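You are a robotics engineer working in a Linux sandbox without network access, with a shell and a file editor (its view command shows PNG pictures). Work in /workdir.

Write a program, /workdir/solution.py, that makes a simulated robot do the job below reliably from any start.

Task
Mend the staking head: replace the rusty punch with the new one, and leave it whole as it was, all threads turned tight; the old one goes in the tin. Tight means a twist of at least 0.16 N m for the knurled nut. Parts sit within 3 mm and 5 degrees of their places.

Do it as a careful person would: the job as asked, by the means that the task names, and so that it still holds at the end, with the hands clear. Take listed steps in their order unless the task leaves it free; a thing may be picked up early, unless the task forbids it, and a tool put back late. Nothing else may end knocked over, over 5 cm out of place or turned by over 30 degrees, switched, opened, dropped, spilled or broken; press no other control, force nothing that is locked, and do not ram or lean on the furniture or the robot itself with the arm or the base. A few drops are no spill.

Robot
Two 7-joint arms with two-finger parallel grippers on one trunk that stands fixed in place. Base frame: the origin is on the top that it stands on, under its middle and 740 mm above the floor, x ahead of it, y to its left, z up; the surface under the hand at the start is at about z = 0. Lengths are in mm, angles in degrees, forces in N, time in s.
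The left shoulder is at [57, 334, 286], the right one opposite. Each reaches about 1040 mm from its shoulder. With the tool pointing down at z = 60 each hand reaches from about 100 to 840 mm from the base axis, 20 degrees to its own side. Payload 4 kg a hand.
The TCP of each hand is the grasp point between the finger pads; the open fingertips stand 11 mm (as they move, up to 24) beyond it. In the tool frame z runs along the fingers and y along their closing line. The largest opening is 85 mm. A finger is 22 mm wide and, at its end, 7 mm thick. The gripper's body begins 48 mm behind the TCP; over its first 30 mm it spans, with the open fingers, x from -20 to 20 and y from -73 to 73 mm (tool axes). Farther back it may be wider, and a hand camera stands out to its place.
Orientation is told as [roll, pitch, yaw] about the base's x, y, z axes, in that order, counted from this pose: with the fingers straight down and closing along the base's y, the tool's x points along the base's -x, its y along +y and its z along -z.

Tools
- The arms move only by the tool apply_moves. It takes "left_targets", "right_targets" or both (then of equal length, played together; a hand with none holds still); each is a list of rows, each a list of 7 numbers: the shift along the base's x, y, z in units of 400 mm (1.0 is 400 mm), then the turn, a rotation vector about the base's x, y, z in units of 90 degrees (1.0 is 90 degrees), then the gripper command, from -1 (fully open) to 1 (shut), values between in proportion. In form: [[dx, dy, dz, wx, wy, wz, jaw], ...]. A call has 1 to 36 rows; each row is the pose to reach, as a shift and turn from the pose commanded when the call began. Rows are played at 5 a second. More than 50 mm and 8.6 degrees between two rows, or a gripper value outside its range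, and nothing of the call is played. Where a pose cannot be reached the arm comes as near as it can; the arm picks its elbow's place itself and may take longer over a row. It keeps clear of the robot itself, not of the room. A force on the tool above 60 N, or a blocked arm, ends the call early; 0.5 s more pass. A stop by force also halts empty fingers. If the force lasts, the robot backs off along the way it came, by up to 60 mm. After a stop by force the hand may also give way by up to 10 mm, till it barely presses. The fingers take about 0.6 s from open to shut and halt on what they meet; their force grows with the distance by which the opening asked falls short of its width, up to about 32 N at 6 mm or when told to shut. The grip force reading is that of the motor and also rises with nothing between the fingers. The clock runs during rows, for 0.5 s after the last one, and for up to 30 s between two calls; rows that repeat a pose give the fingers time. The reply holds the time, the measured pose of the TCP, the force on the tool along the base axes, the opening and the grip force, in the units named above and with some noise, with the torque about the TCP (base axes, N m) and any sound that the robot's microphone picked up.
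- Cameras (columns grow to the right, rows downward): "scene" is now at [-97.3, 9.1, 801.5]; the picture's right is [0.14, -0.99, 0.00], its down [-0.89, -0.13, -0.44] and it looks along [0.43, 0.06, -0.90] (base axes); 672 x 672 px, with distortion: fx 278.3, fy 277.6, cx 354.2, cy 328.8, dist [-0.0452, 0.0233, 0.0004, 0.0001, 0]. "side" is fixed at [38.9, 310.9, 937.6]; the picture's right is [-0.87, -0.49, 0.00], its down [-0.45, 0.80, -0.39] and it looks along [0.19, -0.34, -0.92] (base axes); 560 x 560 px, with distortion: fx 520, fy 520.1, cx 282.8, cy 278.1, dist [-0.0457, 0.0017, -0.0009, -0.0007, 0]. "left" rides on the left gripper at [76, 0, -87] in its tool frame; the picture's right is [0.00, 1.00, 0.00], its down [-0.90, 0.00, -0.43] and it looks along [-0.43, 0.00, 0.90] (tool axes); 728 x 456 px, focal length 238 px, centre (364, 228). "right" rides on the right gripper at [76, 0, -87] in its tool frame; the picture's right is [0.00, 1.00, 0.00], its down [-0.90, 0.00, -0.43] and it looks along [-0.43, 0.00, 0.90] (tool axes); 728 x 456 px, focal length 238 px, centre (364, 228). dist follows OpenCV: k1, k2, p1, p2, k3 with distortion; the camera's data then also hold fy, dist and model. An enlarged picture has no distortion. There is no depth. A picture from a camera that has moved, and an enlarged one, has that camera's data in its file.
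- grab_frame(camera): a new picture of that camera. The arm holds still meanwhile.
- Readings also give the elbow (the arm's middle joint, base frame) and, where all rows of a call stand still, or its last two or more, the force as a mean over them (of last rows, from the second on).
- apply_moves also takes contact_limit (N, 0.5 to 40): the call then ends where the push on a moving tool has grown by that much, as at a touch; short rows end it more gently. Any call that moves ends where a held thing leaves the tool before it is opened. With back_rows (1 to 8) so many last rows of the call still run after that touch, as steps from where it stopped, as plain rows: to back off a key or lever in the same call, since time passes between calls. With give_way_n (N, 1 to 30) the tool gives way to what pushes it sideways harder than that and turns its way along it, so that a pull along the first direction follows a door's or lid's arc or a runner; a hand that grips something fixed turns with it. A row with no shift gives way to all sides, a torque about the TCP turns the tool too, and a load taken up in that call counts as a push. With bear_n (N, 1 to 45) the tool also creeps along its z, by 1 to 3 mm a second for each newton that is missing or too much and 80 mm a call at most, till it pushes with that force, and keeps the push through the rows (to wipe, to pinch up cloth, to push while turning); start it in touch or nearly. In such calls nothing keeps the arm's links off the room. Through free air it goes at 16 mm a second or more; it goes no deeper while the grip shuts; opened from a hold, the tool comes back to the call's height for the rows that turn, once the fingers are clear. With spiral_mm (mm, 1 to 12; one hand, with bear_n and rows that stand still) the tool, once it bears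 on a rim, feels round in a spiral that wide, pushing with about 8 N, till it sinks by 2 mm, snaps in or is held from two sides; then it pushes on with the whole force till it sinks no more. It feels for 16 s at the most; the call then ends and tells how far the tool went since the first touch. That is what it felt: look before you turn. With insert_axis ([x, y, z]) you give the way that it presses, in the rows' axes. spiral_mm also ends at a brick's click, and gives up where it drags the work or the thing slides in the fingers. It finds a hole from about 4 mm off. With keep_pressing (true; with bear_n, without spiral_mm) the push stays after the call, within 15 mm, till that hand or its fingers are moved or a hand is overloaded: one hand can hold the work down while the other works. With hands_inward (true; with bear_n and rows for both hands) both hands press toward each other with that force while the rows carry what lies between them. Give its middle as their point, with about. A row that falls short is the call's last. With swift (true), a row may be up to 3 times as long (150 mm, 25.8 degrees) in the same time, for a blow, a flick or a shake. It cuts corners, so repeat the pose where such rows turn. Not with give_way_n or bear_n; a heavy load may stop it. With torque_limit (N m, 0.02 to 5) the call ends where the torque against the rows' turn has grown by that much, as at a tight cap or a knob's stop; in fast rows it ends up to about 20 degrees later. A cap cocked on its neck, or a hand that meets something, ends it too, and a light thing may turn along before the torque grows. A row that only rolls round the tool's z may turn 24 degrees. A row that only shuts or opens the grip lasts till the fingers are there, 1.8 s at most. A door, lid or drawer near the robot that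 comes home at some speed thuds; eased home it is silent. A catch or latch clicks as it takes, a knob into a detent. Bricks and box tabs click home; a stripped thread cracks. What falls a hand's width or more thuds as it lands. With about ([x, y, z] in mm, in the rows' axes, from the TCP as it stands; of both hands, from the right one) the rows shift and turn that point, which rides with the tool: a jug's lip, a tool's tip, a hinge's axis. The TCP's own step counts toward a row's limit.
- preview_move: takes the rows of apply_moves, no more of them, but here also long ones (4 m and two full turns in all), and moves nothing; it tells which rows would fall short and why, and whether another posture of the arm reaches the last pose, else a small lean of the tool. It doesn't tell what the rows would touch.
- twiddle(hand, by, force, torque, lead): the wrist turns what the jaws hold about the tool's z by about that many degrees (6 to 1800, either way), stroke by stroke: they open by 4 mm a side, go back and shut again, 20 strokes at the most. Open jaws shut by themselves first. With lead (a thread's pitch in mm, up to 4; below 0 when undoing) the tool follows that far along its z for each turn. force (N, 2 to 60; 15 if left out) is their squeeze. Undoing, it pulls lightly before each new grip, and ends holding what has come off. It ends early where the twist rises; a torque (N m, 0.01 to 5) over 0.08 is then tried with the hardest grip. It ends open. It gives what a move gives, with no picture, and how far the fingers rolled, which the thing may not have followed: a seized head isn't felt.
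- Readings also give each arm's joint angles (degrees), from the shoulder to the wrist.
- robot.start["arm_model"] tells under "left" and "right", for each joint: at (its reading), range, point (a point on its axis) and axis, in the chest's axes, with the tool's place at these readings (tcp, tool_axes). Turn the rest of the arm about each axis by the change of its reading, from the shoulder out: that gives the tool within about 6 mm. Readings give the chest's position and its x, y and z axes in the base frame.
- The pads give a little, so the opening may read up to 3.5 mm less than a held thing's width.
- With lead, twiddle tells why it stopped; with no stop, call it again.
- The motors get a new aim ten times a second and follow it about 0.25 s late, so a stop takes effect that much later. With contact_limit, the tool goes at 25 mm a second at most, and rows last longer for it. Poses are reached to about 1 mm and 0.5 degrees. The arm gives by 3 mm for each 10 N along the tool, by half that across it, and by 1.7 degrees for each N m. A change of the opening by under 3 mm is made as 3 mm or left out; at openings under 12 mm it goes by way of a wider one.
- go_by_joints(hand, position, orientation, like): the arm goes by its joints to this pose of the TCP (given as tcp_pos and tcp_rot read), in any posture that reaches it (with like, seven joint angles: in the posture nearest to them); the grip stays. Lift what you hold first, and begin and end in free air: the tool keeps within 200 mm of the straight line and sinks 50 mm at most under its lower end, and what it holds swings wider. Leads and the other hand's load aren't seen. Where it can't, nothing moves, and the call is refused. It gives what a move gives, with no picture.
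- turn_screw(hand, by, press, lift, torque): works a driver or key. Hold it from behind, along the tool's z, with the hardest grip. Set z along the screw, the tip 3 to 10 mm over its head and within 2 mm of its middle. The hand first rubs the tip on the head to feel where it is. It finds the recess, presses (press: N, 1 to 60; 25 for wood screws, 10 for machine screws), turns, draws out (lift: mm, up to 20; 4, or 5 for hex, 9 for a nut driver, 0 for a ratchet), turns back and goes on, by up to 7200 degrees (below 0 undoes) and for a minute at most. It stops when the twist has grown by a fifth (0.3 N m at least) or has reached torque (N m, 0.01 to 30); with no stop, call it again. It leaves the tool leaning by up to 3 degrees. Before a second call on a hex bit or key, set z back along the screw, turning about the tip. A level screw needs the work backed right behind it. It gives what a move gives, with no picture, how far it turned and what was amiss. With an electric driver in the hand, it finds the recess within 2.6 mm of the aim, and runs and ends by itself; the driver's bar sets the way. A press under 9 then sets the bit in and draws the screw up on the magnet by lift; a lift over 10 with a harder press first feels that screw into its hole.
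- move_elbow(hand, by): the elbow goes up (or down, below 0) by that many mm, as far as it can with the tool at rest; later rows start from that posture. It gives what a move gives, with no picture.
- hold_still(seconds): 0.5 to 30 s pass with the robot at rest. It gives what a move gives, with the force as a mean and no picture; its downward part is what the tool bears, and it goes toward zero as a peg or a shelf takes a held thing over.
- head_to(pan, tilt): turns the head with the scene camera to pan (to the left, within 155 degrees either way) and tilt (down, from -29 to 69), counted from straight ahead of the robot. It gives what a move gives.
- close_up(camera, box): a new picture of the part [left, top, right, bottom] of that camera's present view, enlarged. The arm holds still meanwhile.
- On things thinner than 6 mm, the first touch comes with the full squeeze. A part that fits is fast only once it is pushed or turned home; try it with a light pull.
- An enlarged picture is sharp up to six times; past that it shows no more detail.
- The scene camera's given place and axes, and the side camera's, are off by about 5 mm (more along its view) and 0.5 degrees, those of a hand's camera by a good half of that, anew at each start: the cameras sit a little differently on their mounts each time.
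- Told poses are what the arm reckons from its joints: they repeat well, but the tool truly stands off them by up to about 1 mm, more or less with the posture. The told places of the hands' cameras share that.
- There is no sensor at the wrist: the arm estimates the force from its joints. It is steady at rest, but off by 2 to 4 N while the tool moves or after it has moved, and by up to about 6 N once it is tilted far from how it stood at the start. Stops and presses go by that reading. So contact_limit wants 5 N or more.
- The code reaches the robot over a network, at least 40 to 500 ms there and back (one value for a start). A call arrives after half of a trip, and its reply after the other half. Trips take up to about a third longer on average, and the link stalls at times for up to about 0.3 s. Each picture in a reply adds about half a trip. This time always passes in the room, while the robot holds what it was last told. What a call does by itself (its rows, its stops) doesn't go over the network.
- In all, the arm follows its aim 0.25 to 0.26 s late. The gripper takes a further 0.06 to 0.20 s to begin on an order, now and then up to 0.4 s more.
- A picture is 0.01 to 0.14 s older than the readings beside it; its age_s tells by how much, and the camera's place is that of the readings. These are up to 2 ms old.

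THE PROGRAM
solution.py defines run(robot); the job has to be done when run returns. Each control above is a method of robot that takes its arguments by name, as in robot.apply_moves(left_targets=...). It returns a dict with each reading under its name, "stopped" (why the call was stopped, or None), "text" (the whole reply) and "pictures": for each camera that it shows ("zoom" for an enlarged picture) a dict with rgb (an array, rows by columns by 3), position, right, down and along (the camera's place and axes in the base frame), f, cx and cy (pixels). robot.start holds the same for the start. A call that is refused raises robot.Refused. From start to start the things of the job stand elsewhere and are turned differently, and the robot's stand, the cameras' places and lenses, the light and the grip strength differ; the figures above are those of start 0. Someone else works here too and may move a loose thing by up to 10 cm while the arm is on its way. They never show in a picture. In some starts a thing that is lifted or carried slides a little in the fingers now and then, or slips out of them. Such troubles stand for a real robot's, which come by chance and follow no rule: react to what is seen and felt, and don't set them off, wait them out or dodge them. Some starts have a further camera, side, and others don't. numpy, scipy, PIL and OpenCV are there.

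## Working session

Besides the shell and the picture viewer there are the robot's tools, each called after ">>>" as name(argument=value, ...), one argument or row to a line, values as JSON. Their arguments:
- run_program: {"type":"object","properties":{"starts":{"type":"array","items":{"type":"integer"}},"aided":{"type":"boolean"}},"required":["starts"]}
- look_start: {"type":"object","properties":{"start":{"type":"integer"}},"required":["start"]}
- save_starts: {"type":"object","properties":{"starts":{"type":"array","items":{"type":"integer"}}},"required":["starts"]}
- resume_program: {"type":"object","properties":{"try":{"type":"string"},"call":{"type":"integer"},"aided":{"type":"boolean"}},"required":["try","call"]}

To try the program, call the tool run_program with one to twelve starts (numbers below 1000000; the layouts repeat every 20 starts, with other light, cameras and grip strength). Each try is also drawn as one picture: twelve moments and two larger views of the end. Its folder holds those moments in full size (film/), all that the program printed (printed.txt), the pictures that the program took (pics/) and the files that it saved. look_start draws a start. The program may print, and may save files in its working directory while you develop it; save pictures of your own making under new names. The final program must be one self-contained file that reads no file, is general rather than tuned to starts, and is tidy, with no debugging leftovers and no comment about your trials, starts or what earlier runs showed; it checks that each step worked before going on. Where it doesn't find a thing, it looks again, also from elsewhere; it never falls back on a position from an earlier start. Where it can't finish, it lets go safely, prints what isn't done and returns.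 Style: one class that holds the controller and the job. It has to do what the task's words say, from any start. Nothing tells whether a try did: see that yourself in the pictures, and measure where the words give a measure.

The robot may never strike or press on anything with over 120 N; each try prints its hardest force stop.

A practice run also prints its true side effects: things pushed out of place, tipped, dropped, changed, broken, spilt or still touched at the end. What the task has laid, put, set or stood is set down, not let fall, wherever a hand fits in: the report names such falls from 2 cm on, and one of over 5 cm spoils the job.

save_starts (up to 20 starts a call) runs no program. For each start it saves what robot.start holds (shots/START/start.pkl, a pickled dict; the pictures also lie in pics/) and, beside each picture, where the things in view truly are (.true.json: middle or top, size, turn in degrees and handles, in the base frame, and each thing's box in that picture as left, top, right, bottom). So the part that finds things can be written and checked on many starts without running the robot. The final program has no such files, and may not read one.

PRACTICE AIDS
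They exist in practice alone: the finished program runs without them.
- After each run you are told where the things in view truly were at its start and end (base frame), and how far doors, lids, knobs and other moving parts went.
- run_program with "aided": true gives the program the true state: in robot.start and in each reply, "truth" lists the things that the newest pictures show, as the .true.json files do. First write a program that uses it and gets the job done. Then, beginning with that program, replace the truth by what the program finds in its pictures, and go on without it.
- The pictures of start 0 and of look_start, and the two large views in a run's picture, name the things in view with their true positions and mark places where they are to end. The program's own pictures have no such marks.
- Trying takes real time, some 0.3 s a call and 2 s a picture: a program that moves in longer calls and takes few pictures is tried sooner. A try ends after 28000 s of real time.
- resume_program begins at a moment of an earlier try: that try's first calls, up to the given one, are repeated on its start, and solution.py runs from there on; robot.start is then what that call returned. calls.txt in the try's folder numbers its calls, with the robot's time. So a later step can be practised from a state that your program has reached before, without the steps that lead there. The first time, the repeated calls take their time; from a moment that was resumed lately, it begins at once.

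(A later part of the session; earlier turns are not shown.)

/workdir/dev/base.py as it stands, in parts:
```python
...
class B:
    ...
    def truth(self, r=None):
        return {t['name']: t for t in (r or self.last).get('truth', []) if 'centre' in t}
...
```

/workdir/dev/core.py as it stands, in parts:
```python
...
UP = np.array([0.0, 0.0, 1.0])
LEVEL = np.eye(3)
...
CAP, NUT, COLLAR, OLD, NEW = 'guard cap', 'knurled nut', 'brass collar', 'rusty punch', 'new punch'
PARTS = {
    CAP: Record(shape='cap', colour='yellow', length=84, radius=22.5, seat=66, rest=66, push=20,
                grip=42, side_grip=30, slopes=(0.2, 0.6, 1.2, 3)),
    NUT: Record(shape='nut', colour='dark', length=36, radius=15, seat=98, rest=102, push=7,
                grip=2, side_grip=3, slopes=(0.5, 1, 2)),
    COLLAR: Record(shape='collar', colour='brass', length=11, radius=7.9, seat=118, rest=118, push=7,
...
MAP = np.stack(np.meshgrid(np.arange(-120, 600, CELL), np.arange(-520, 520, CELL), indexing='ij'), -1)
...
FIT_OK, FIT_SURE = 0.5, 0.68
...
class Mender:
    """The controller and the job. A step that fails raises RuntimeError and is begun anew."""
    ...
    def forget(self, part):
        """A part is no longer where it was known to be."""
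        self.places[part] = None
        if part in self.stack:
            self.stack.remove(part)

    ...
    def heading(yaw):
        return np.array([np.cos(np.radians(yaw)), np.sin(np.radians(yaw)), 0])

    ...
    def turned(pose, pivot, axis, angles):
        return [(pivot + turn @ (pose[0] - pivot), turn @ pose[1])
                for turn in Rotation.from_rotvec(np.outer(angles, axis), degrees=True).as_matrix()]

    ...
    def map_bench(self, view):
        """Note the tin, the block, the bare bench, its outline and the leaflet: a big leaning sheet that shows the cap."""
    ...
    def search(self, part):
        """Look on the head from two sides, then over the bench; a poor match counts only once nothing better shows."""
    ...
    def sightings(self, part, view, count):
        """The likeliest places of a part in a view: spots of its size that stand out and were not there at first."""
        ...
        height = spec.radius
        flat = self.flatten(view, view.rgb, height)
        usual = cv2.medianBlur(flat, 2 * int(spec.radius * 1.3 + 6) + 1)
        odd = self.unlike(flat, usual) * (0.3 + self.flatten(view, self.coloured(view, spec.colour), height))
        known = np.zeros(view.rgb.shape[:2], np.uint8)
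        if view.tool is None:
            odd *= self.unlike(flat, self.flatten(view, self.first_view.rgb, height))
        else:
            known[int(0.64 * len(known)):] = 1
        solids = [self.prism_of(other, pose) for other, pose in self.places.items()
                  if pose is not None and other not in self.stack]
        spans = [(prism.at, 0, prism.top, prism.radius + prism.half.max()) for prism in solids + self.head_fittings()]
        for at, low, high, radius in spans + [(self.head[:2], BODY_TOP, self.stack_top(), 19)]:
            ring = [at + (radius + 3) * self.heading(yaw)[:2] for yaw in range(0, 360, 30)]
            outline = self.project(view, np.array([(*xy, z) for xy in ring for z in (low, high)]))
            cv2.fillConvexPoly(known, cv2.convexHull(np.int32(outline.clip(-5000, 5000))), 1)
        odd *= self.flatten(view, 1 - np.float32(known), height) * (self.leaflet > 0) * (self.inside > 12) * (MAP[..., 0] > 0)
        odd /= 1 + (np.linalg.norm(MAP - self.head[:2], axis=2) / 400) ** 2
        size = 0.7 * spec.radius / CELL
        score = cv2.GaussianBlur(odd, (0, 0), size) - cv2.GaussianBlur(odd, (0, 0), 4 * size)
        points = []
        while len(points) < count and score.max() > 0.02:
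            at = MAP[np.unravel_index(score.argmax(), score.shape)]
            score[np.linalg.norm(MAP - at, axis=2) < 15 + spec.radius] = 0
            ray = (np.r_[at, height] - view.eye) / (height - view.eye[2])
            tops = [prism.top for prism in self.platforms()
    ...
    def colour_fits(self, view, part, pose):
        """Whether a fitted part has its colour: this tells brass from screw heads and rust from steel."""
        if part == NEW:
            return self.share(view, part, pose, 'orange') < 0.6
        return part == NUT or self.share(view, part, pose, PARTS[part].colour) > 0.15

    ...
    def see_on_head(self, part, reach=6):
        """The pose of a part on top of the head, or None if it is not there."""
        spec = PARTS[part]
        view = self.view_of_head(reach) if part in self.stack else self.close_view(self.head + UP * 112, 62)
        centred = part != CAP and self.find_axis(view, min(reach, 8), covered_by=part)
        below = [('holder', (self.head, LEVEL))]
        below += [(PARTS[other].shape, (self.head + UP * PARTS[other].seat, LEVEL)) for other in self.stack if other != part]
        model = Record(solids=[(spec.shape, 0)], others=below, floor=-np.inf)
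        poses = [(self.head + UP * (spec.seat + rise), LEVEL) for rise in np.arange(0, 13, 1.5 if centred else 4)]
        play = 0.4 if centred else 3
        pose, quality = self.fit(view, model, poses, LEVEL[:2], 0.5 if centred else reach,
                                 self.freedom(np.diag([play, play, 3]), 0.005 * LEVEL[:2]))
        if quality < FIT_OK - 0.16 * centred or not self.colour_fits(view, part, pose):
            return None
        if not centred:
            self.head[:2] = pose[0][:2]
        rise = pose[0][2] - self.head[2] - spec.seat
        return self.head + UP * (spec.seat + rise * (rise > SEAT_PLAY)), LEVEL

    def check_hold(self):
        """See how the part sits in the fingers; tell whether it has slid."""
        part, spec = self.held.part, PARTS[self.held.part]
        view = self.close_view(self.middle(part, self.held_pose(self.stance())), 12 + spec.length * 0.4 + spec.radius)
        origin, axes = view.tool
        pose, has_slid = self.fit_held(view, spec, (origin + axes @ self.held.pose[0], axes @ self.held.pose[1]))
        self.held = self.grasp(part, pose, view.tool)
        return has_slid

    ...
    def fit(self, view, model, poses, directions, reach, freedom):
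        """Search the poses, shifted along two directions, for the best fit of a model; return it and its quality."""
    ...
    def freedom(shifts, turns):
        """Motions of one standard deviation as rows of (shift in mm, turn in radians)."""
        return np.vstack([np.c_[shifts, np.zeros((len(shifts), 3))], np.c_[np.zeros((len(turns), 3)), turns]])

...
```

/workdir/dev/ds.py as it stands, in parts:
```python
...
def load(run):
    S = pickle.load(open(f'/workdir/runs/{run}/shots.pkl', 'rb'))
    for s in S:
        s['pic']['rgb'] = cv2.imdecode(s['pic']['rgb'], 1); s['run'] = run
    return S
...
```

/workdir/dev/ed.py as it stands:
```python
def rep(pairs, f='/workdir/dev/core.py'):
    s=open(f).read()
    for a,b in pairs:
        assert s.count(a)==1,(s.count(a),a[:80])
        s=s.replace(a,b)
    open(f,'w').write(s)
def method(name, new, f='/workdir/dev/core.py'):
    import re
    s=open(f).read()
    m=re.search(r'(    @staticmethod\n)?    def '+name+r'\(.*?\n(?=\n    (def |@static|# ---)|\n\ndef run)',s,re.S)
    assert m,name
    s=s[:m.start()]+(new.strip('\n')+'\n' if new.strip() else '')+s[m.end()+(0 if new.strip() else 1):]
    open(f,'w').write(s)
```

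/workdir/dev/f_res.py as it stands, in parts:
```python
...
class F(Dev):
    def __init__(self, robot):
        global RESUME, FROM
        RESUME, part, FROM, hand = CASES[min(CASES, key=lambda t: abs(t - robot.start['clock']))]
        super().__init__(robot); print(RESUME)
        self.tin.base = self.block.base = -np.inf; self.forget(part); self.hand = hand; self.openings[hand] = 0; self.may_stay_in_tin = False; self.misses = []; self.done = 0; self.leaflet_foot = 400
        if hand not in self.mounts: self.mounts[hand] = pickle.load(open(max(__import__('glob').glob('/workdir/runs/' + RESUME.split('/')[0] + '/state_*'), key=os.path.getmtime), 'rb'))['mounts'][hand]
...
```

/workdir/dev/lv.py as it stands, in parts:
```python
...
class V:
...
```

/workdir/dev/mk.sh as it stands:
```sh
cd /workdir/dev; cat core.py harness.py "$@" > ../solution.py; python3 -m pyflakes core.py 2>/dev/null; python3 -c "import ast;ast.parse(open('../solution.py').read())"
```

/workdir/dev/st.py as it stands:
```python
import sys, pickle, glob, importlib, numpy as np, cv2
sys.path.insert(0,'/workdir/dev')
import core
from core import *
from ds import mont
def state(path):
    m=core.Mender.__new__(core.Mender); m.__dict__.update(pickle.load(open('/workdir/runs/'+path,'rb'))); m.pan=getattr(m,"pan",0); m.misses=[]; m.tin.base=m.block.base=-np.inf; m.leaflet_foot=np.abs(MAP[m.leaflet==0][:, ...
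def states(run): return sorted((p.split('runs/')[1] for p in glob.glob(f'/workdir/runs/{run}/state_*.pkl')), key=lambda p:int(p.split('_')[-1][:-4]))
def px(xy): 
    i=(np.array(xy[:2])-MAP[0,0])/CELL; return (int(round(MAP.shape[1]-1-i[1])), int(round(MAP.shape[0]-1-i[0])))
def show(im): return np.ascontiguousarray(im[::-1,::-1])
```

```bash
cd /workdir; python3 - <<'E'
import cv2,numpy as np
a=[cv2.imread(p) for p in ['runs/036_start1012/film/'+sorted(__import__('os').listdir('runs/036_start1012/film'))[-1], 'runs/036_start1015/film/'+sorted(__import__('os').listdir('runs/036_start1015/film'))[-1]]]
print([x.shape for x in a], sorted(__import__('os').listdir('runs/036_start1012/film')))
cv2.imwrite('/tmp/m.png',np.hstack([cv2.resize(x,(672,672)) for x in a]))
E
python3 - <<'E'
import pickle,numpy as np
s=pickle.load(open('/workdir/shots/0/start.pkl','rb'))
for h in ('left','right'):
    m=s['arm_model'][h]; print(h); 
    for k,v in m.items(): print(' ',k,np.round(v,2).tolist())
E
```

```text
[(400, 640, 3), (400, 640, 3)] ['00_0s.png', '01_26s.png', '02_53s.png', '03_69s.png', '04_153s.png', '05_185s.png', '06_231s.png', '07_272s.png', '08_320s.png', '09_387s.png', '10_522s.png', '11_608s.png']
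left
  at [-38.26, 30.18, -84.55, 98.68, 30.55, 79.83, 128.52]
  range [[-175.0, 175.0], [-126.0, 126.0], [-175.0, 175.0], [2.0, 145.0], [-175.0, 175.0], [-117.0, 117.0], [-175.0, 175.0]]
  point [[60.0, 330.0, -128.3], [56.7, 334.2, 0.0], [135.8, 404.7, 181.9], [214.9, 466.3, 367.0], [338.8, 302.1, 333.1], [403.7, 220.4, 314.3], [403.4, 220.5, 146.8]]
  axis [[0.0, 0.0, -1.0], [-0.62, 0.79, 0.0], [0.39, 0.31, 0.86], [0.62, 0.61, -0.5], [0.61, -0.77, -0.18], [0.78, 0.62, -0.0], [-0.0, 0.0, -1.0]]Traceback (most recent call last):
  File "<stdin>", line 5, in <module>
    return _wrapfunc(a, 'round', decimals=decimals, out=out)
    return _wrapit(obj, method, *args, **kwds)
    result = getattr(arr, method)(*args, **kwds)
numpy._core._exceptions._UFuncOutputCastingError: Cannot cast ufunc 'multiply' output from dtype('float64') to dtype('bool') with casting rule 'same_kind'
```

View /tmp/m.png

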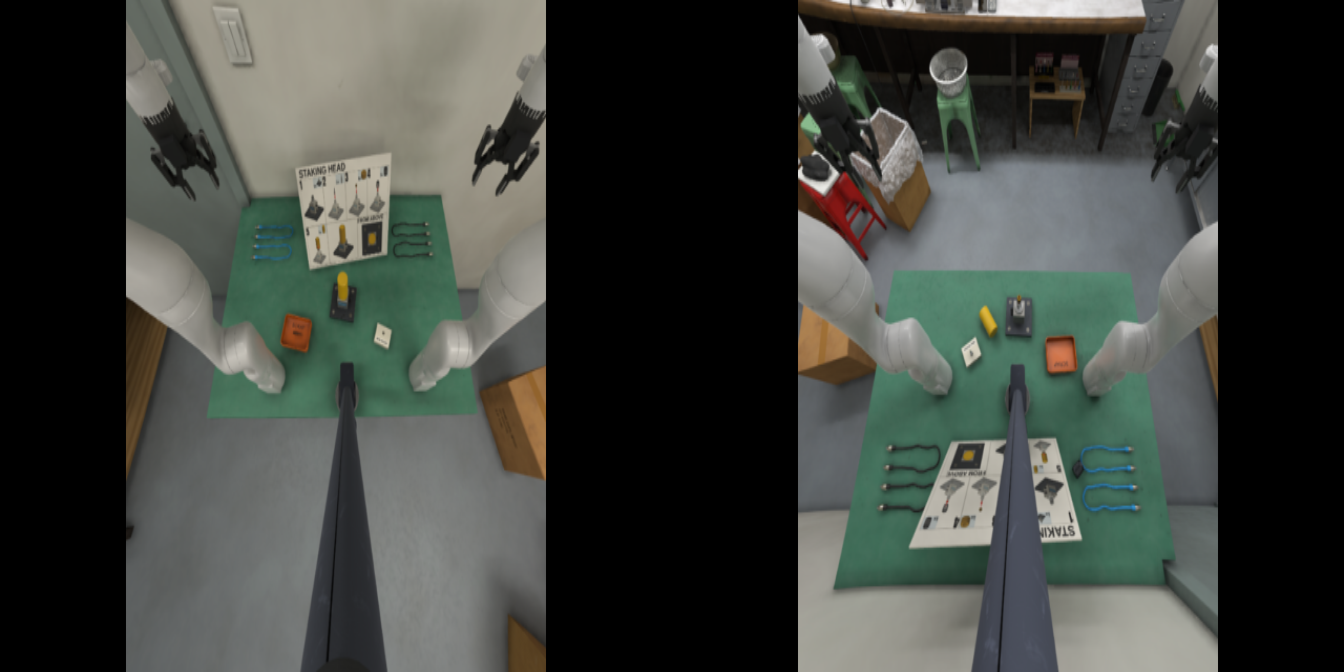

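```bash
cd /workdir; cat dev/drops.py; timeout 300 python3 dev/drops.py 2>&1 | cut -c1-150 | tail -130
```

```text
import glob,re,numpy as np,ast
for f in sorted(glob.glob('/workdir/runs/0*/dev.log')):
    L=open(f,errors='ignore').read().split('\n'); run=f.split('/')[-2]
    if int(run[:3])<18: continue
    for i,l in enumerate(L):
        m=re.search(r'RAISED the (.*) left the fingers',l)
        if not m: continue
        inj=any('INJECT' in x for x in L[max(i-4,0):i])
        hs=[x for x in L[max(i-3,0):i+1] if 'hold_still' in x]
        if not hs: continue
        at=ast.literal_eval(re.search(r'hold_still (\[.*?\])',hs[-1]).group(1))
        t=None
        for x in L[i:i+60]:
            if 'sightings' in x or ' found ' in x:
                q=re.search(r'\((\[[^\]]*\]), ([-0-9.]+), ([-0-9]+)\)',x)
                if q: t=(ast.literal_eval(q.group(1)),int(q.group(3))); break
        print(run,'inj' if inj else 'NAT',m.group(1)[:9],np.round(at[:3]).astype(int).tolist(),t and (np.int32(t[0]).tolist(),t[1]),t and int(np.hypot(t[0][0]-at[0],t[0][1]-at[1])))
024_start24 inj brass col [270, -131, 191] ([251, -128, 6], 0) 19
024_start24 inj rusty pun [187, 101, 202] ([185, 21, 5], 90) 80
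024_start25 inj guard cap [210, 150, 228] ([256, 91, 23], 90) 74
024_start25 inj new punch [152, 5, 202] ([133, 51, 19], 90) 49
024_start27 inj guard cap [280, -70, 228] ([320, -4, 23], 90) 76
024_start27 inj brass col [220, -70, 191] ([215, -54, 6], 0) 16
024_start27 inj brass col [193, 28, 191] ([226, -35, 6], 0) 71
024_start29 inj guard cap [231, 80, 228] ([182, 20, 23], 90) 77
024_start29 inj knurled n [230, 120, 190] ([242, -76, 15], 90) 196
024_start29 inj new punch [149, -45, 202] ([53, -46, 5], 90) 96
024_start31 inj guard cap [210, 15, 228] ([204, 7, 31], 102) 9
024_start36 inj guard cap [255, 70, 228] ([253, 12, 22], 90) 58
024_start36 inj knurled n [198, 127, 190] ([141, 111, 120], 0) 59
024_start36 inj brass col [281, 47, 190] ([311, 43, 6], 0) 30
024_start36 NAT knurled n [310, 159, 183] ([319, 230, 15], 90) 71
024_start36 NAT knurled n [162, 87, 191] ([301, 22, 15], 90) 152
024_start37 inj knurled n [306, 99, 190] ([402, 149, 15], 90) 108
024_start37 NAT rusty pun [196, -62, 201] ([233, -76, 5], 90) 39
024_start39 inj rusty pun [184, 104, 202] ([213, 67, 5], 90) 46
026_start40 NAT brass col [215, 61, 191] ([105, 132, 6], 180) 130
026_start40 NAT knurled n [318, -97, 192] ([397, -182, 18], 180) 116
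026_start45 NAT new punch [140, 33, 202] ([98, 72, 5], 90) 57
026_start48 NAT knurled n [310, -149, 190] ([290, -147, 18], 0) 19
026_start48 NAT brass col [305, -131, 190] ([282, -103, 6], 0) 35
026_start51 NAT knurled n [230, 240, 172] ([241, 239, 15], 90) 11
027_start72 NAT guard cap [326, -146, 227] ([428, -61, 22], 89) 132
027_start72 NAT knurled n [323, 136, 190] ([375, 122, 15], 90) 53
028_start64 inj new punch [131, -84, 201] ([151, -49, 14], 66) 40
028_start64 inj knurled n [132, -85, 190] ([52, 82, 15], 90) 185
028_start66 inj rusty pun [254, 41, 201] ([199, 148, 5], 90) 120
028_start66 inj knurled n [251, 13, 190] ([267, -11, 126], 22) 28
028_start68 inj brass col [318, -164, 190] ([320, -67, 6], 0) 97
028_start68 inj new punch [200, -112, 202] ([22, -51, 5], 90) 187
028_start69 inj rusty pun [111, 118, 202] ([108, 22, 5], 90) 95
028_start69 inj new punch [186, -89, 202] ([170, -149, 5], 90) 61
028_start76 inj new punch [193, -21, 200] ([169, -47, 21], 90) 35
028_start76 inj brass col [135, 80, 190] ([123, 72, 20], 180) 14
028_start77 inj brass col [370, 180, 190] ([346, 123, 6], 0) 61
028_start77 inj new punch [244, -18, 201] ([211, -83, 5], 90) 73
028_start78 inj knurled n [210, 0, 190] ([261, -48, 29], 89) 70
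028_start78 inj new punch [198, -209, 202] ([198, -247, 21], 90) 37
028_start79 inj new punch [184, -98, 202] ([193, -141, 5], 90) 44
028_start79 inj brass col [177, 8, 192] ([211, 13, 20], 180) 34
028_start80 inj new punch [262, 36, 202] ([257, -154, 5], 90) 189
028_start80 inj brass col [199, 77, 191] ([223, 90, 8], 90) 27
028_start82 inj brass col [280, -120, 190] ([283, -68, 6], 0) 52
028_start82 inj new punch [220, 44, 201] ([232, -28, 5], 90) 73
028_start85 inj guard cap [180, 140, 228] ([233, 94, 23], 90) 70
028_start85 inj rusty pun [52, -134, 203] ([99, -105, 5], 90) 55
028_start91 inj guard cap [200, -50, 228] ([188, 20, 47], 38) 71
029_start102 inj new punch [221, 45, 201] ([177, 106, 38], 0) 74
029_start102 inj knurled n [197, 53, 191] ([1054, 347, -722], 180) 905
029_start111 inj brass col [203, 40, 190] ([55, 17, 8], 90) 149
029_start81 inj new punch [212, 45, 202] ([202, -16, 38], 0) 61
029_start81 inj guard cap [352, -78, 229] ([369, -143, 23], 90) 67
029_start83 inj rusty pun [188, -42, 202] ([205, 12, 38], 0) 56
029_start83 inj knurled n [279, 183, 190] ([300, 224, 15], 90) 45
029_start84 inj new punch [177, -209, 202] ([295, -386, 5], 90) 213
029_start84 inj brass col [198, -50, 191] ([163, 25, 8], 90) 82
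029_start86 inj brass col [159, 100, 191] ([163, 93, 6], 0) 7
029_start86 inj rusty pun [255, 41, 202] ([294, 91, 5], 90) 63
029_start87 inj guard cap [246, -27, 227] ([332, -42, 23], 90) 86
029_start87 inj rusty pun [236, 217, 202] ([219, 200, 9], 90) 24
029_start87 NAT knurled n [274, -111, 191] ([304, -155, 18], 0) 53
029_start87 NAT knurled n [307, -154, 188] ([220, -247, 15], 90) 127
029_start88 inj knurled n [309, -149, 190] ([302, -118, 18], 0) 32
029_start88 inj knurled n [271, 86, 190] ([262, 116, 15], 90) 31
029_start89 inj guard cap [218, 56, 229] ([124, 60, 22], 90) 94
029_start89 inj brass col [163, -45, 191] ([310, -54, 6], 180) 147
029_start90 inj new punch [162, -91, 202] ([143, -126, 19], 90) 39
029_start90 inj knurled n [319, 148, 191] ([359, 189, 15], 90) 57
029_start92 inj new punch [245, -28, 202] ([217, -106, 5], 90) 82
029_start92 inj guard cap [275, 45, 227] ([59, -79, 23], 90) 248
029_start92 NAT guard cap [342, -164, 146] ([382, -138, 23], 90) 47
029_start95 inj knurled n [245, 180, 190] ([329, 157, 15], 90) 87
029_start95 NAT knurled n [269, -157, 199] ([641, -1180, -725], 90) 1089
031_start112 inj rusty pun [258, 92, 202] ([269, 62, 19], 90) 32
031_start112 inj new punch [245, -29, 202] ([196, -125, 12], 73) 107
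031_start113 inj knurled n [337, -192, 190] ([301, -180, 15], 90) 38
031_start113 inj new punch [279, -52, 202] ([202, -138, 5], 90) 115
031_start114 inj brass col [304, -42, 191] ([305, 33, 22], 90) 74
031_start115 inj rusty pun [166, -127, 202] ([240, -69, 5], 90) 94
031_start116 inj brass col [268, -30, 191] ([217, 21, 6], 0) 71
031_start116 inj new punch [147, 62, 201] ([174, 23, 5], 90) 46
031_start117 inj brass col [298, -31, 191] ([307, -329, 6], 0) 298
031_start117 inj new punch [274, 46, 202] ([73, 0, 5], 90) 206
031_start118 inj brass col [370, 170, 191] ([382, 113, 6], 180) 58
031_start118 inj guard cap [213, -13, 228] ([349, 108, 23], 90) 182
031_start119 inj rusty pun [185, 109, 202] ([207, 59, 5], 90) 54
031_start119 inj knurled n [176, 9, 191] ([219, 22, 32], 0) 44
031_start122 inj knurled n [228, 8, 189] ([222, 38, 32], 0) 30
031_start122 inj knurled n [224, -14, 189] ([131, 33, 15], 90) 104
031_start123 inj guard cap [243, -22, 229] ([248, -7, 31], 103) 15
031_start123 NAT guard cap [264, -129, 207] ([249, -82, 23], 90) 48
031_start123 inj new punch [174, 244, 202] ([173, 243, 30], 0) 1
031_start87 inj knurled n [133, 152, 190] ([95, 168, 15], 90) 41
031_start87 inj brass col [254, 50, 190] ([226, 53, 20], 0) 27
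031_start90 inj new punch [162, -90, 202] ([247, -123, 5], 90) 91
031_start90 inj knurled n [322, 151, 190] ([442, 275, 18], 0) 172
035_start124 inj guard cap [272, -44, 228] ([220, -9, 23], 90) 63
035_start124 inj rusty pun [176, 48, 202] ([178, -4, 5], 90) 51
035_start124 inj knurled n [200, -34, 191] ([272, 21, 15], 90) 90
035_start125 inj knurled n [189, 81, 190] ([173, 3, 126], 22) 79
035_start126 inj guard cap [350, 140, 228] ([237, 133, 22], 90) 113
035_start126 inj knurled n [325, -176, 190] ([152, 161, 15], 90) 378
035_start126 inj guard cap [290, -78, 227] ([234, -107, 22], 89) 63
035_start127 inj brass col [137, 129, 190] ([-33, 220, 8], 90) 193
035_start128 NAT guard cap [310, -151, 229] ([285, -154, 23], 90) 25
035_start128 inj knurled n [280, 113, 190] ([312, 105, 15], 90) 32
035_start128 inj brass col [284, 153, 190] ([400, 193, 8], 90) 123
035_start128 inj new punch [172, -181, 202] ([171, -178, 21], 91) 3
035_start129 inj rusty pun [99, 173, 202] ([115, 157, 9], 90) 22
035_start129 inj new punch [149, -46, 201] ([-55, -192, 5], 90) 250
035_start130 inj brass col [267, -129, 190] ([247, -118, 6], 0) 22
035_start130 inj new punch [161, -187, 202] ([161, -210, 40], 0) 22
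035_start131 inj knurled n [219, 207, 190] ([179, 251, 18], 180) 59
035_start131 inj brass col [280, -150, 191] ([290, -152, 6], 0) 10
035_start131 inj brass col [199, 172, 191] ([222, 237, 6], 0) 68
035_start131 NAT knurled n [241, 14, 192] ([267, 6, 18], 180) 27
035_start135 inj guard cap [245, 67, 228] ([281, 296, 23], 90) 231
035_start135 inj knurled n [291, 140, 190] ([568, 1201, -722], 0) 1096
035_start136 inj guard cap [225, 86, 229] ([141, 111, 109], 0) 88
035_start136 inj new punch [135, 81, 203] ([148, 56, 38], 0) 27
035_start136 inj brass col [157, 62, 191] ([226, 14, 6], 180) 83
035_start139 inj brass col [257, 55, 191] ([218, 10, 20], 0) 59
035_start139 inj rusty pun [188, 144, 201] ([188, 144, 28], 0) 0
035_start139 inj brass col [293, 103, 191] ([319, 319, 8], 90) 217
035_start142 inj brass col [257, -52, 190] ([231, 2, 6], 0) 60
035_start142 inj rusty pun [178, 18, 202] ([99, -35, 24], 0) 94
035_start142 inj brass col [197, 54, 190] ([213, -32, 6], 180) 87
```

```bash
cd /workdir; cat dev/ov.py dev/lv.py dev/idt.py | head -90; for r in 035_start125 028_start66; do echo == $r; grep -n "left the fingers" -A22 runs/$r/dev.log | cut -c1-210 | grep -v "preview" | sed -n 1,60p | grep -A22 "nut left" | head -24; done; cat runs/028_start66/printed.txt | head
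```

```text
# overlay: python3 ov.py run k1 k2 ... (fit index after colon)
import sys; from ds import *
V=pickle.load(open(f'/workdir/runs/{sys.argv[1]}/views.pkl','rb')); ims=[]; lab=[]
for a in sys.argv[2:]:
    k,_,i=a.partition(':'); v=V[int(k)-1]; im=cv2.imdecode(v['rgb'],1); raw=im.copy(); t='v'+k
    F=v.get('fits',[])
    if F and i!='n':
        f=F[int(i) if i else -1]; t+=' q%.2f'%f['q']
        uv=f['uv']
        for u in uv: cv2.circle(im,(int(round(u[0]*4)),int(round(u[1]*4))),3,(255,0,255),-1,cv2.LINE_AA,2)
        if len(uv):
            c=(uv.min(0)+uv.max(0))/2; h=int(max(np.ptp(uv,axis=0).max()/2+25,70))
            cut=lambda x: cv2.resize(cv2.getRectSubPix(x,(2*h,2*h),tuple(map(float,c))),(380,380),interpolation=cv2.INTER_CUBIC)
            ims+=[cut(raw),cut(im)]; lab+=[t,'']; continue
    s=380/raw.shape[0]; w=cv2.resize(raw,None,fx=s,fy=s); w=np.pad(w,((0,0),(0,max(760-w.shape[1],0)),(0,0)))
    ims+=[np.ascontiguousarray(w[:,:380]),np.ascontiguousarray(w[:,380:760])]; lab+=[t,'']
mont(ims,4,labels=lab)
from st import *
class V:
    def __init__(s,run): s.d=pickle.load(open(f'/workdir/runs/{run}/views.pkl','rb'))
    def __len__(s): return len(s.d)
    def __getitem__(s,i):
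        v=Record(**s.d[i]); v.rgb=cv2.imdecode(v.rgb,1); v.near=None; v.enough=30; return v
# offline: rerun identify on logged views
from lv import *
import re
for run in sys.argv[1:]:
    vs=V(run); L=open(f'/workdir/runs/{run}/dev.log').read().split('\n'); part=None; todo={}; st=None
    for l in L:
        if '=====' in l:
            n=int(l.split()[0]); st=f'{run}/state_{n}.pkl'
        if ' SEARCH ' in l: part=l.split(' SEARCH ')[1]
        if ' n 36 ' in l: todo.setdefault(int(l.split(' fit v')[1].split()[0]),(part,st))
    done=[]; res=[]
    for k,(part,st) in todo.items():
        v=vs[k-1]; m=state(st); m.misses=[]; spec=PARTS[part]
        if part in m.stack: m.stack.remove(part)
        p=v.fits[0]['poses'][0][0]
        if any(np.linalg.norm(p-a)<8 and np.linalg.norm(v.eye-b)<25 and part==c for a,b,c in done) or sum(c==part for a,b,c in done)>=16: continue
        done.append((p,v.eye,part)); m.close_view=lambda *a: v
        pose,q=m.identify(part,p); t=v.truth.get(part,{}).get('centre',[0,0,-999])
        res.append((part,k,q,np.linalg.norm(m.middle(part,pose)-t),np.linalg.norm(p[:2]-t[:2])))
    for part in {r[0] for r in res}:
        print(run,part,'TRUE',['v%d %.2f e%.0f'%r[1:4] for r in res if r[0]==part and r[3]<8],'MISSED',['v%d %.2f e%.0f'%r[1:4] for r in res if r[0]==part and r[3]>=8 and r[4]<22],'FALSE',['v%d %.2f'%r[1:3] for r in sorted(res,key=lambda r:-r[2]) if r[0]==part and r[3]>=8 and r[4]>=22][:4],flush=True)
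== 035_start125
81:76 t190 r apply_moves RAISED the knurled nut left the fingers
82-77 t191 r apply_moves [188.6, 80.9, 189.8, -69.9, -0.1] w 31.9 F [-0.2, -0.7, 0.2] J7 20.3   
83-79 t196 r apply_moves [380.2, -470.6, 380.3, 156.2, 0.1] w 31.9 F [0.3, 0.5, 0.5] J7 1.7   
84-80 t196 r SEARCH knurled nut
85-83 t202 r apply_moves [171.7, 1.1, 203.8, -120.1, 0.0] w 31.9 F [-0.2, -1.3, 0.5] J7 -24.5   
86-84 t203 r apply_moves [173.9, -0.1, 203.7, -120.0, 0.0] w 70.1 F [1.4, 0.4, 1.1] J7 -24.1   
87-84 t203 r   went cost 1 (best 1) opening 70
88-85 t203 r   fit v12 ['holder', 'punch', 'collar'] n 1 reach 8 at [173.0, 0.2, 0.9] axis [0.0, 0.0, 1.0] moved [0.0, -0.1, 0.9] q 0.57 0.3s
89-85 t203 r   fit v12 ['nut'] n 9 reach 0.5 at [172.9, 0.5, 98.3] axis [-0.0, 0.0, 1.0] moved [-0.1, 0.3, -0.6] q 0.20 0.2s
90-87 t207 r apply_moves [173.6, 0.1, 204.6, -29.8, -0.1] w 70.1 F [1.2, -0.7, 0.4] J7 54.0   
91-88 t208 r apply_moves [172.5, -0.1, 203.5, -30.0, -0.2] w 70.1 F [0.3, -1.2, 0.5] J7 53.6   
92-88 t208 r   went cost 8 (best 8) opening 70
93-89 t208 r   fit v13 ['holder', 'punch', 'collar'] n 1 reach 8 at [173.1, 0.2, 0.8] axis [0.0, 0.0, 1.0] moved [0.1, -0.0, 0.8] q 0.62 0.3s
94-89 t208 r   fit v13 ['nut'] n 9 reach 0.5 at [172.9, 0.6, 98.5] axis [-0.0, -0.0, 1.0] moved [-0.2, 0.4, -0.4] q 0.12 0.2s
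95-89 t208 r sightings v11 knurled nut [[154.0, 158.0, 0.0], [150.0, 128.0, 0.0]] ([173.0, 3.0, 126.0], 86.0, 22)
96-91 t211 r apply_moves [153.2, 158.2, 203.9, -89.7, 0.1] w 70.1 F [0.1, -0.2, 1.3] J7 -6.3   
97-92 t212 r apply_moves [155.1, 158.1, 204.0, -90.2, 0.2] w 70.1 F [0.7, -1.0, 0.8] J7 -6.5   
98-92 t212 r   went cost 31 (best 31) opening 70
99-93 t212 r   fit v14 ['nut'] n 1 reach 23.0 at [180.4, 156.5, -0.0] axis [-0.0, -0.0, 1.0] moved [26.4, -1.5, -0.0] q 0.17 0.3s
100-93 t212 r   fit v14 ['nut'] n 1 reach 1.5 at [180.7, 155.5, 35.9] axis [0.0, 0.0, -1.0] moved [0.3, -0.9, -0.1] q 0.17 0.1s
101-93 t212 r   fit v14 ['nut'] n 36 reach 23.0 at [163.7, 141.7, 15.0] axis [0.87, 0.49, -0.0] moved [27.7, -16.3, 0.0] q 0.36 1.0s
102-93 t212 r   fit v14 ['nut'] n 5 reach 2.5 at [163.7, 141.8, 15.0] axis [0.88, 0.47, -0.0] moved [0.9, -1.5, 0.0] q 0.37 0.1s
103-93 t212 r   fit v14 ['nut'] n 1 reach 1.5 at [195.5, 158.9, 15.0] axis [-0.88, -0.47, 0.0] moved [0.1, -0.0, -0.0] q 0.39 0.0s
== 028_start66
251:219 t459 l apply_moves RAISED the knurled nut left the fingers
252-220 t460 l apply_moves [251.2, 13.2, 190.4, 120.1, 0.1] w 31.9 F [-0.2, -1.0, -1.1] J7 -31.0   
253-222 t465 l apply_moves [380.3, 469.7, 380.3, -156.6, 0.0] w 31.9 F [-2.2, -0.5, -0.1] J7 -5.7   
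254-223 t468 l go_by_joints [380.0, 469.8, 379.7, -156.1, 0.1] w 31.9 F [-0.8, -1.3, 0.4] J7 -0.5 {'position': [380.0, 470.0, 380.0], 'orientation': [0, 0, -156.36404561883108], 'like': [-23.0, 5.0, 0.0, 88.0, 
255-224 t468 l SEARCH knurled nut
256-227 t474 l apply_moves [267.2, -15.1, 202.9, 119.7, -0.1] w 31.9 F [-0.4, -0.9, -0.5] J7 -15.5   
257-228 t476 l apply_moves [268.1, -13.5, 205.5, 120.1, -0.1] w 70.0 F [-0.6, -1.7, 0.1] J7 -15.1   
258-228 t476 l   went cost 0 (best 0) opening 70
259-229 t476 l   fit v46 ['holder', 'punch', 'collar'] n 1 reach 8 at [267.5, -14.2, 0.6] axis [0.0, 0.0, 1.0] moved [-0.2, 0.1, 0.6] q 0.55 0.3s
260-229 t476 l   fit v46 ['nut'] n 9 reach 0.5 at [268.3, -13.7, 104.6] axis [0.0, -0.0, 1.0] moved [0.8, 0.5, 6.0] q 0.36 0.2s
261-229 t476 l found [267.5 -14.2 122.6] [0. 0. 1.] ([267.0, -11.0, 126.0], 173.0, 22)
262-231 t479 l apply_moves [268.3, -14.4, 212.4, 120.1, 0.0] w 70.0 F [-1.3, -1.3, 0.0] J7 -14.7   
263-232 t480 l apply_moves [267.1, -13.9, 211.7, 120.1, -0.1] w 48.8 F [-0.8, -1.9, 0.3] J7 -14.9   
264-232 t480 l   went cost 0 (best 0) opening 49
265-233 t480 l   fit v47 ['holder', 'punch', 'collar'] n 1 reach 8 at [267.6, -14.2, 0.7] axis [0.0, 0.0, 1.0] moved [0.1, -0.0, 0.7] q 0.61 0.3s
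266-233 t480 l   fit v47 ['nut'] n 9 reach 0.5 at [268.4, -13.7, 104.7] axis [0.0, -0.0, 1.0] moved [0.8, 0.5, 6.0] q 0.39 0.2s
267-234 t483 l apply_moves [266.8, -13.8, 211.7, 119.6, 0.1] w 48.8 F [-1.9, -1.0, 0.0] J7 -14.9   
268-235 t488 l apply_moves [268.0, -14.9, 129.7, 120.1, -0.2] w 48.8 F [-0.4, -1.7, -0.2] J7 -20.2 {'contact_limit': 8}  
269-236 t489 l apply_moves [268.1, -15.0, 130.0, 120.1, -0.1] w 43.9 F [-0.3, -1.7, -0.2] J7 -20.1   
270-237 t492 l apply_moves [267.7, -14.0, 128.7, 70.0, 0.1] w 43.9 F [0.4, -0.5, 1.4] J7 19.7   
271-238 t494 l apply_moves [267.7, -14.3, 129.1, 70.2, 0.2] w 29.5 F [0.0, -1.3, 2.6] J7 19.7   
272-239 t497 l apply_moves [267.8, -14.4, 129.5, 170.3, 0.3] w 29.5 F [-0.8, -1.8, -0.8] J7 -61.3 {'torque_limit': 0.42}  
273-240 t501 l apply_moves [267.8, -13.6, 137.6, 170.2, 0.3] w 29.5 F [0.1, -1.5, -1.7] J7 -60.7 {'contact_limit': 6}  
INJECT rusty punch 108
Trying to put the rusty punch in the tin: the rusty punch left the fingers.
search rusty punch 113
INJECT knurled nut 218
Trying to fit the knurled nut: the knurled nut left the fingers.
search knurled nut 224
slid knurled nut 245
The staking head is mended.
```

```bash
cd /workdir/dev; python3 - <<'E'
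from lv import *
ims=[]
for run,ks in (('035_start125',(12,13)),('028_start66',(46,47))):
    vs=V(run)
    for k in ks:
        im=vs[k-1].rgb[...,::-1]; h,w=im.shape[:2]; ims.append(cv2.resize(np.ascontiguousarray(im[:, (w-h)//2:(w+h)//2]),(330,330)))
cv2.imwrite('/tmp/m.png',np.hstack(ims))
E
```

```text
(no output)
```

View /tmp/m.png

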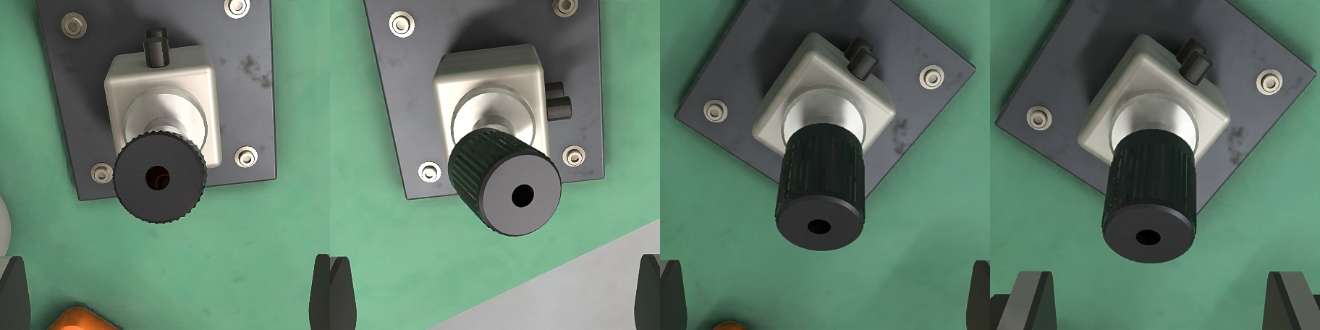

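```bash
cd /workdir/dev; cp core.py core_036.py; python3 - <<'E'
from ed import *
rep([("""        if quality < FIT_OK - 0.16 * centred or not self.colour_fits(view, part, pose):
            return None
""","""        if part == NUT and quality < FIT_OK:
            pose, quality = max((pose, quality), self.fit_cocked_nut(view, model), key=lambda fit: fit[1])
        if quality < FIT_OK - 0.16 * centred or not self.colour_fits(view, part, pose):
            return None
"""),
("""    def check_hold(self):
""","""    def fit_cocked_nut(self, view, model):
        \"\"\"Fit a nut that hangs askew on the tip of the punch.\"\"\"
        hung = (self.head + UP * (PARTS[NUT].seat + 10), LEVEL)
        poses = [self.turned(hung, hung[0] + UP * 10, self.heading(yaw), [22])[0] for yaw in range(0, 360, 15)]
        pose, quality = self.fit(view, model, poses, LEVEL[:2], 3, self.freedom(2 * LEVEL, 0.08 * LEVEL[:2]))
        return pose, quality * (quality > FIT_OK)

    def check_hold(self):
""")])
E
cat > t19.py <<'E'
from lv import *
import re,os
for run in sorted(os.listdir('/workdir/runs')):
    if int(run[:3])<26 or not os.path.exists(f'/workdir/runs/{run}/views.pkl'): continue
    L=open(f'/workdir/runs/{run}/dev.log').read().split('\n'); todo=[]
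    for l in L:
        if '=====' in l: st=f'{run}/state_{int(l.split()[0])}.pkl'
        if re.search(r"\['nut'\] n (9|4) reach",l) and float(l.split(' q ')[1].split()[0])<0.5: todo.append((int(l.split(' fit v')[1].split()[0]),st,l.split(' q ')[1].split()[0]))
    if not todo: continue
    vs=V(run); out=[]
    for k,st,q0 in todo[:4]:
        v=vs[k-1]
        try: m=state(st)
        except Exception as e: continue
        f=v.fits[-1]; m.head=f['poses'][0][0]-UP*98
        FIT=core.FIT_OK; core.FIT_OK=0
        pose,q=m.fit_cocked_nut(v,Record(**f['model'])); core.FIT_OK=FIT
        t=v.truth.get(NUT,{}); on=np.linalg.norm(np.array(t.get('centre',[0,0,0]))-m.head-UP*120)<15
        out.append('%s/%.2f%s'%(q0,q,' ON %s z%.0f'%(np.round(pose[1][:,2],2),pose[0][2]) if on else ''))
    print(run,out,flush=True)
E
timeout 550 python3 t19.py
```

```text
026_start40 ['0.15/0.22', '0.15/0.28', '0.15/0.25', '0.14/0.29']
026_start42 ['0.09/0.08']
026_start48 ['0.09/0.26', '0.08/0.25']
026_start49 ['0.15/0.33', '0.10/0.31']
026_start51 ['0.08/0.27', '0.11/0.30']
026_start57 ['0.11/0.25', '0.10/0.23']
027_start72 ['0.10/0.19', '0.14/0.22']
028_start64 ['0.11/0.29', '0.12/0.26']
028_start66 ['0.36/0.89 ON [-0.13  0.34  0.93] z110', '0.39/0.90 ON [-0.13  0.34  0.93] z110']
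028_start78 ['0.12/0.26', '0.13/0.30']
029_start102 ['0.11/0.28', '0.17/0.33', '0.09/0.18', '0.08/0.18']
029_start83 ['0.11/0.31', '0.09/0.32']
029_start87 ['0.14/0.34', '0.13/0.24', '0.15/0.28', '0.14/0.31']
029_start88 ['0.09/0.23', '0.10/0.25', '0.07/0.25', '0.08/0.22']
029_start90 ['0.07/0.16', '0.07/0.22']
029_start95 ['0.10/0.19', '0.11/0.27', '0.11/0.27', '0.12/0.29']
031_start113 ['0.11/0.33', '0.10/0.31']
031_start119 ['0.10/0.34', '0.21/0.30']
031_start122 ['0.12/0.31', '0.19/0.35', '0.11/0.27', '0.16/0.35']
031_start87 ['0.13/0.31', '0.15/0.27']
031_start90 ['0.07/0.20', '0.08/0.22']
035_start124 ['0.10/0.28', '0.13/0.28']
035_start125 ['0.20/0.76 ON [0.09 0.36 0.93] z111', '0.12/0.94 ON [0.08 0.36 0.93] z111', '0.21/0.74 ON [0.09 0.36 0.93] z111', '0.12/0.93 ON [0.08 0.36 0.93] z111']
035_start126 ['0.11/0.23', '0.14/0.19']
035_start128 ['0.08/0.21', '0.09/0.22', '0.14/0.26', '0.11/0.21']
035_start131 ['0.12/0.30', '0.14/0.39', '0.11/0.20', '0.07/0.27']
035_start135 ['0.16/0.36', '0.15/0.32', '0.15/0.28', '0.14/0.32']
```

```bash
cd /workdir/dev; python3 - <<'E'
from ed import *
rep([("""            known[int(0.64 * len(known)):] = 1
""","""            odd *= MAP[..., 0] > 0
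            known[int(0.64 * len(known)):] = 1
"""),
(""" * (self.leaflet > 0) * (self.inside > 12) * (MAP[..., 0] > 0)
""",""" * (self.leaflet > 0) * (self.inside > 12)
""")])
E
cat > t20.py <<'E'
from lv import *
import re,os
import core_036
for run in sorted(os.listdir('/workdir/runs')):
    if int(run[:3])<28 or not os.path.exists(f'/workdir/runs/{run}/views.pkl'): continue
    L=open(f'/workdir/runs/{run}/dev.log').read().split('\n'); todo=[]; seen=set()
    for l in L:
        if '=====' in l: st=f'{run}/state_{int(l.split()[0])}.pkl'
        q=re.search(r"sightings v(\d+) (.*?) \[",l)
        if q and (st,q.group(2)) not in seen: todo.append((int(q.group(1)),st,q.group(2),l)); seen.add((st,q.group(2)))
    if not todo: continue
    vs=V(run); out=[]
    for k,st,part,l in todo:
        v=vs[k-1]
        if v.tool is not None: continue
        try: m=state(st)
        except Exception as e: continue
        m.forget(part); m.map_bench(v)
        new=m.sightings(part,v,4); old=core_036.Mender.sightings(m,part,v,4)
        if len(new)!=len(old) or not np.allclose(new,old):
            print(run,part,l.split(']] ')[-1][:30],'old',np.int32(old)[:,:2].tolist() if old else [],'new',np.int32(new)[:,:2].tolist(),flush=True)
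E
timeout 550 python3 t20.py
```

```text
035_start127 brass collar ([-33.0, 220.0, 8.0], 59.0, 90 old [[282, -100], [174, -170], [214, 90], [290, -40]] new [[-32, 216], [282, -100], [174, -170], [214, 90]]
035_start129 new punch ([-55.0, -192.0, 5.0], -54.0,  old [[111, -219], [214, -90], [210, -54], [86, -207]] new [[111, -219], [-46, -186], [-62, -198], [214, -90]]
```

```bash
cd /workdir/runs; for r in 035_start125 035_start127 035_start129; do echo == $r; grep "=====\|RAISED the\|INJECT" $r/dev.log | cut -c1-100 | head -14; grep -A1 hold_still $r/calls.txt | head -8; ls $r/state_*; done
```

```text
== 035_start125
0 t0 r ===== find the head, the tin and the new punch
27 t33 r ===== take off the guard cap
44 t60 r ===== take off the knurled nut
74 t184 r INJECT knurled nut 1
76 t190 r apply_moves RAISED the knurled nut left the fingers
1426 t2794 r ===== take the hands away
76 190.0 s hold_still
77 191.3 s apply_moves
035_start125/state_1426.pkl
035_start125/state_27.pkl
035_start125/state_44.pkl
== 035_start127
0 t0 r ===== find the head, the tin and the new punch
24 t35 r ===== take off the guard cap
41 t64 r ===== take off the knurled nut
79 t202 r ===== take off the brass collar
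96 t227 r ===== put the rusty punch in the tin
121 t263 r ===== fit the new punch
155 t312 l ===== fit the brass collar
167 t334 r INJECT brass collar 4
169 t340 r apply_moves RAISED the brass collar left the fingers
571 t945 r ===== take the hands away
169 340.4 s hold_still
170 342.2 s apply_moves
035_start127/state_121.pkl
035_start127/state_155.pkl
035_start127/state_24.pkl
035_start127/state_41.pkl
035_start127/state_571.pkl
035_start127/state_79.pkl
035_start127/state_96.pkl
== 035_start129
0 t0 r ===== find the head, the tin and the new punch
26 t42 r ===== take off the guard cap
43 t74 r ===== take off the knurled nut
81 t221 r ===== take off the brass collar
98 t251 r ===== put the rusty punch in the tin
107 t267 r INJECT rusty punch 10
109 t275 r apply_moves RAISED the rusty punch left the fingers
164 t367 r ===== fit the new punch
186 t403 l INJECT new punch 15
188 t412 l apply_moves RAISED the new punch left the fingers
640 t1442 l ===== take the hands away
109 274.7 s hold_still
110 276.2 s apply_moves
--
188 412.2 s hold_still
189 413.7 s apply_moves
035_start129/state_164.pkl
035_start129/state_26.pkl
035_start129/state_43.pkl
035_start129/state_640.pkl
035_start129/state_81.pkl
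035_start129/state_98.pkl
```

```bash
cd /workdir/dev; python3 - <<'E'
s=open('f_res.py').read()
i=s.index('class F')
s="""CASES = {191: ('035_start125/state_44.pkl', NUT, 'take off the ' + NUT, 'right'), 342: ('035_start127/state_155.pkl', COLLAR, 'fit the ' + COLLAR, 'right'),
         414: ('035_start129/state_164.pkl', NEW, 'fit the ' + NEW, 'left')}
"""+s[i:].replace("; self.leaflet_foot = 400","").replace("self.openings[hand] = 0;","self.openings[hand] = 32;")
open('f_res.py','w').write(s)
E
sh mk.sh f_res.py
```

```text
(no output)
```

>>> resume_program(
  try="035_start125",
  call=77,
  aided=true,
)

```text
start 125: the program ran to its end; ended at 242 s after 30 calls; force stops 0; side effects: none; picture: runs/037_start125/film.png
truly, at the start (base frame, mm): staking head middle [173.0, 0.0, 52.0], turned 66.0 degrees; new punch middle [74.0, 192.0, 30.0], turned 100.0 degrees; guard cap middle [173.0, 0.0, 108.0], turned 66.0 degrees; tin top [19.0, -173.0, 4.0], turned 109.0 degrees
truly, at the end (base frame, mm): staking head middle [173.0, 0.0, 52.0], turned 67.0 degrees; new punch middle [74.0, 192.0, 30.0], turned 100.0 degrees; brass collar middle [173.0, 0.0, 124.0], turned 43.0 degrees; knurled nut middle [180.0, 250.0, 18.0], turned 120.0 degrees; guard cap middle [180.0, 139.0, 42.0], turned 71.0 degrees; tin top [19.0, -173.0, 4.0], turned 109.0 degrees; punch block middle [82.0, 194.0, 8.0], turned 100.0 degrees
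035_start125/state_44.pkl
search knurled nut 0
slid knurled nut 25
The staking head is mended.
```

>>> resume_program(
  try="035_start127",
  call=170,
  aided=true,
)

```text
start 127: the program ran to its end; ended at 440 s after 66 calls; force stops 0; side effects: none; picture: runs/038_start127/film.png
truly, at the start (base frame, mm): staking head middle [178.0, 57.0, 52.0], turned -63.0 degrees; new punch middle [178.0, -175.0, 30.0], turned -75.0 degrees; guard cap middle [178.0, 57.0, 108.0], turned -63.0 degrees; tin top [236.0, 232.0, 4.0], turned -74.0 degrees; staking head leaflet middle [532.0, -9.0, 133.0], turned -73.0 degrees; blue air hose middle [493.0, 390.0, 4.0]; blue hose plug middle [471.0, 502.0, 7.0], turned 180.0 degrees; blue hose plug middle [515.0, 502.0, 7.0], turned -180.0 degrees; blue hose plug middle [557.0, 502.0, 7.0], turned -180.0 degrees; black air hose middle [493.0, -345.0, 4.0]; tin middle [236.0, 232.0, 13.0], turned -74.0 degrees; punch block middle [170.0, -177.0, 8.0], turned -75.0 degrees
truly, at the end (base frame, mm): staking head middle [178.0, 57.0, 52.0], turned -63.0 degrees; new punch middle [178.0, 57.0, 118.0], turned -59.0 degrees; brass collar middle [178.0, 57.0, 124.0], turned 109.0 degrees; knurled nut middle [351.0, -171.0, 18.0], turned -100.0 degrees; guard cap middle [280.0, -70.0, 42.0], turned -103.0 degrees; rusty punch middle [230.0, 232.0, 9.0], turned -70.0 degrees; tin top [236.0, 232.0, 4.0], turned -74.0 degrees; tin middle [236.0, 232.0, 13.0], turned -74.0 degrees; punch block middle [170.0, -177.0, 8.0], turned -75.0 degrees; staking head leaflet middle [532.0, -9.0, 133.0], turned -73.0 degrees; blue hose plug middle [471.0, 502.0, 7.0], turned 180.0 degrees; blue hose plug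 middle [515.0, 502.0, 7.0], turned -180.0 degrees; blue air hose middle [493.0, 390.0, 4.0]; blue hose plug middle [557.0, 502.0, 7.0], turned -180.0 degrees
035_start127/state_155.pkl
search brass collar 0
slid brass collar 39
The staking head is mended.
```

>>> resume_program(
  try="035_start129",
  call=189,
  aided=true,
)

```text
start 129: the program ran to its end; ended at 647 s after 141 calls; force stops 0; side effects: rusty punch was dropped, not set down; picture: runs/039_start129/film.png
truly, at the start (base frame, mm): staking head middle [158.0, -65.0, 52.0], turned -83.0 degrees; new punch middle [115.0, -219.0, 30.0], turned -90.0 degrees; guard cap middle [158.0, -65.0, 108.0], turned -83.0 degrees; tin top [96.0, 170.0, 4.0], turned -63.0 degrees; staking head leaflet middle [426.0, -33.0, 133.0], turned -82.0 degrees; black air hose middle [393.0, -395.0, 4.0]; black hose plug middle [371.0, -507.0, 7.0], turned 0.0 degrees; black hose plug middle [415.0, -507.0, 7.0], turned 0.0 degrees; black hose plug middle [457.0, -507.0, 7.0], turned 0.0 degrees
truly, at the end (base frame, mm): staking head middle [158.0, -65.0, 52.0], turned -84.0 degrees; new punch middle [158.0, -65.0, 118.0], turned 124.0 degrees; brass collar middle [281.0, -160.0, 6.0], turned 2.0 degrees; knurled nut middle [240.0, 220.0, 18.0], turned -72.0 degrees; guard cap middle [230.0, 80.0, 42.0], turned -98.0 degrees; rusty punch middle [98.0, 174.0, 9.0], turned 110.0 degrees; tin top [96.0, 170.0, 4.0], turned -63.0 degrees; punch block middle [107.0, -219.0, 8.0], turned -90.0 degrees; staking head leaflet middle [426.0, -33.0, 133.0], turned -82.0 degrees; tin middle [96.0, 170.0, 13.0], turned -63.0 degrees; black hose plug middle [371.0, -507.0, 7.0], turned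 0.0 degrees; black hose plug middle [415.0, -507.0, 7.0], turned 0.0 degrees; black hose plug middle [457.0, -507.0, 7.0], turned 0.0 degrees; black air hose middle [393.0, -395.0, 4.0]
035_start129/state_164.pkl
search new punch 0
Trying to fit the new punch: the new punch left the fingers.
search new punch 56
The staking head is mended.
```

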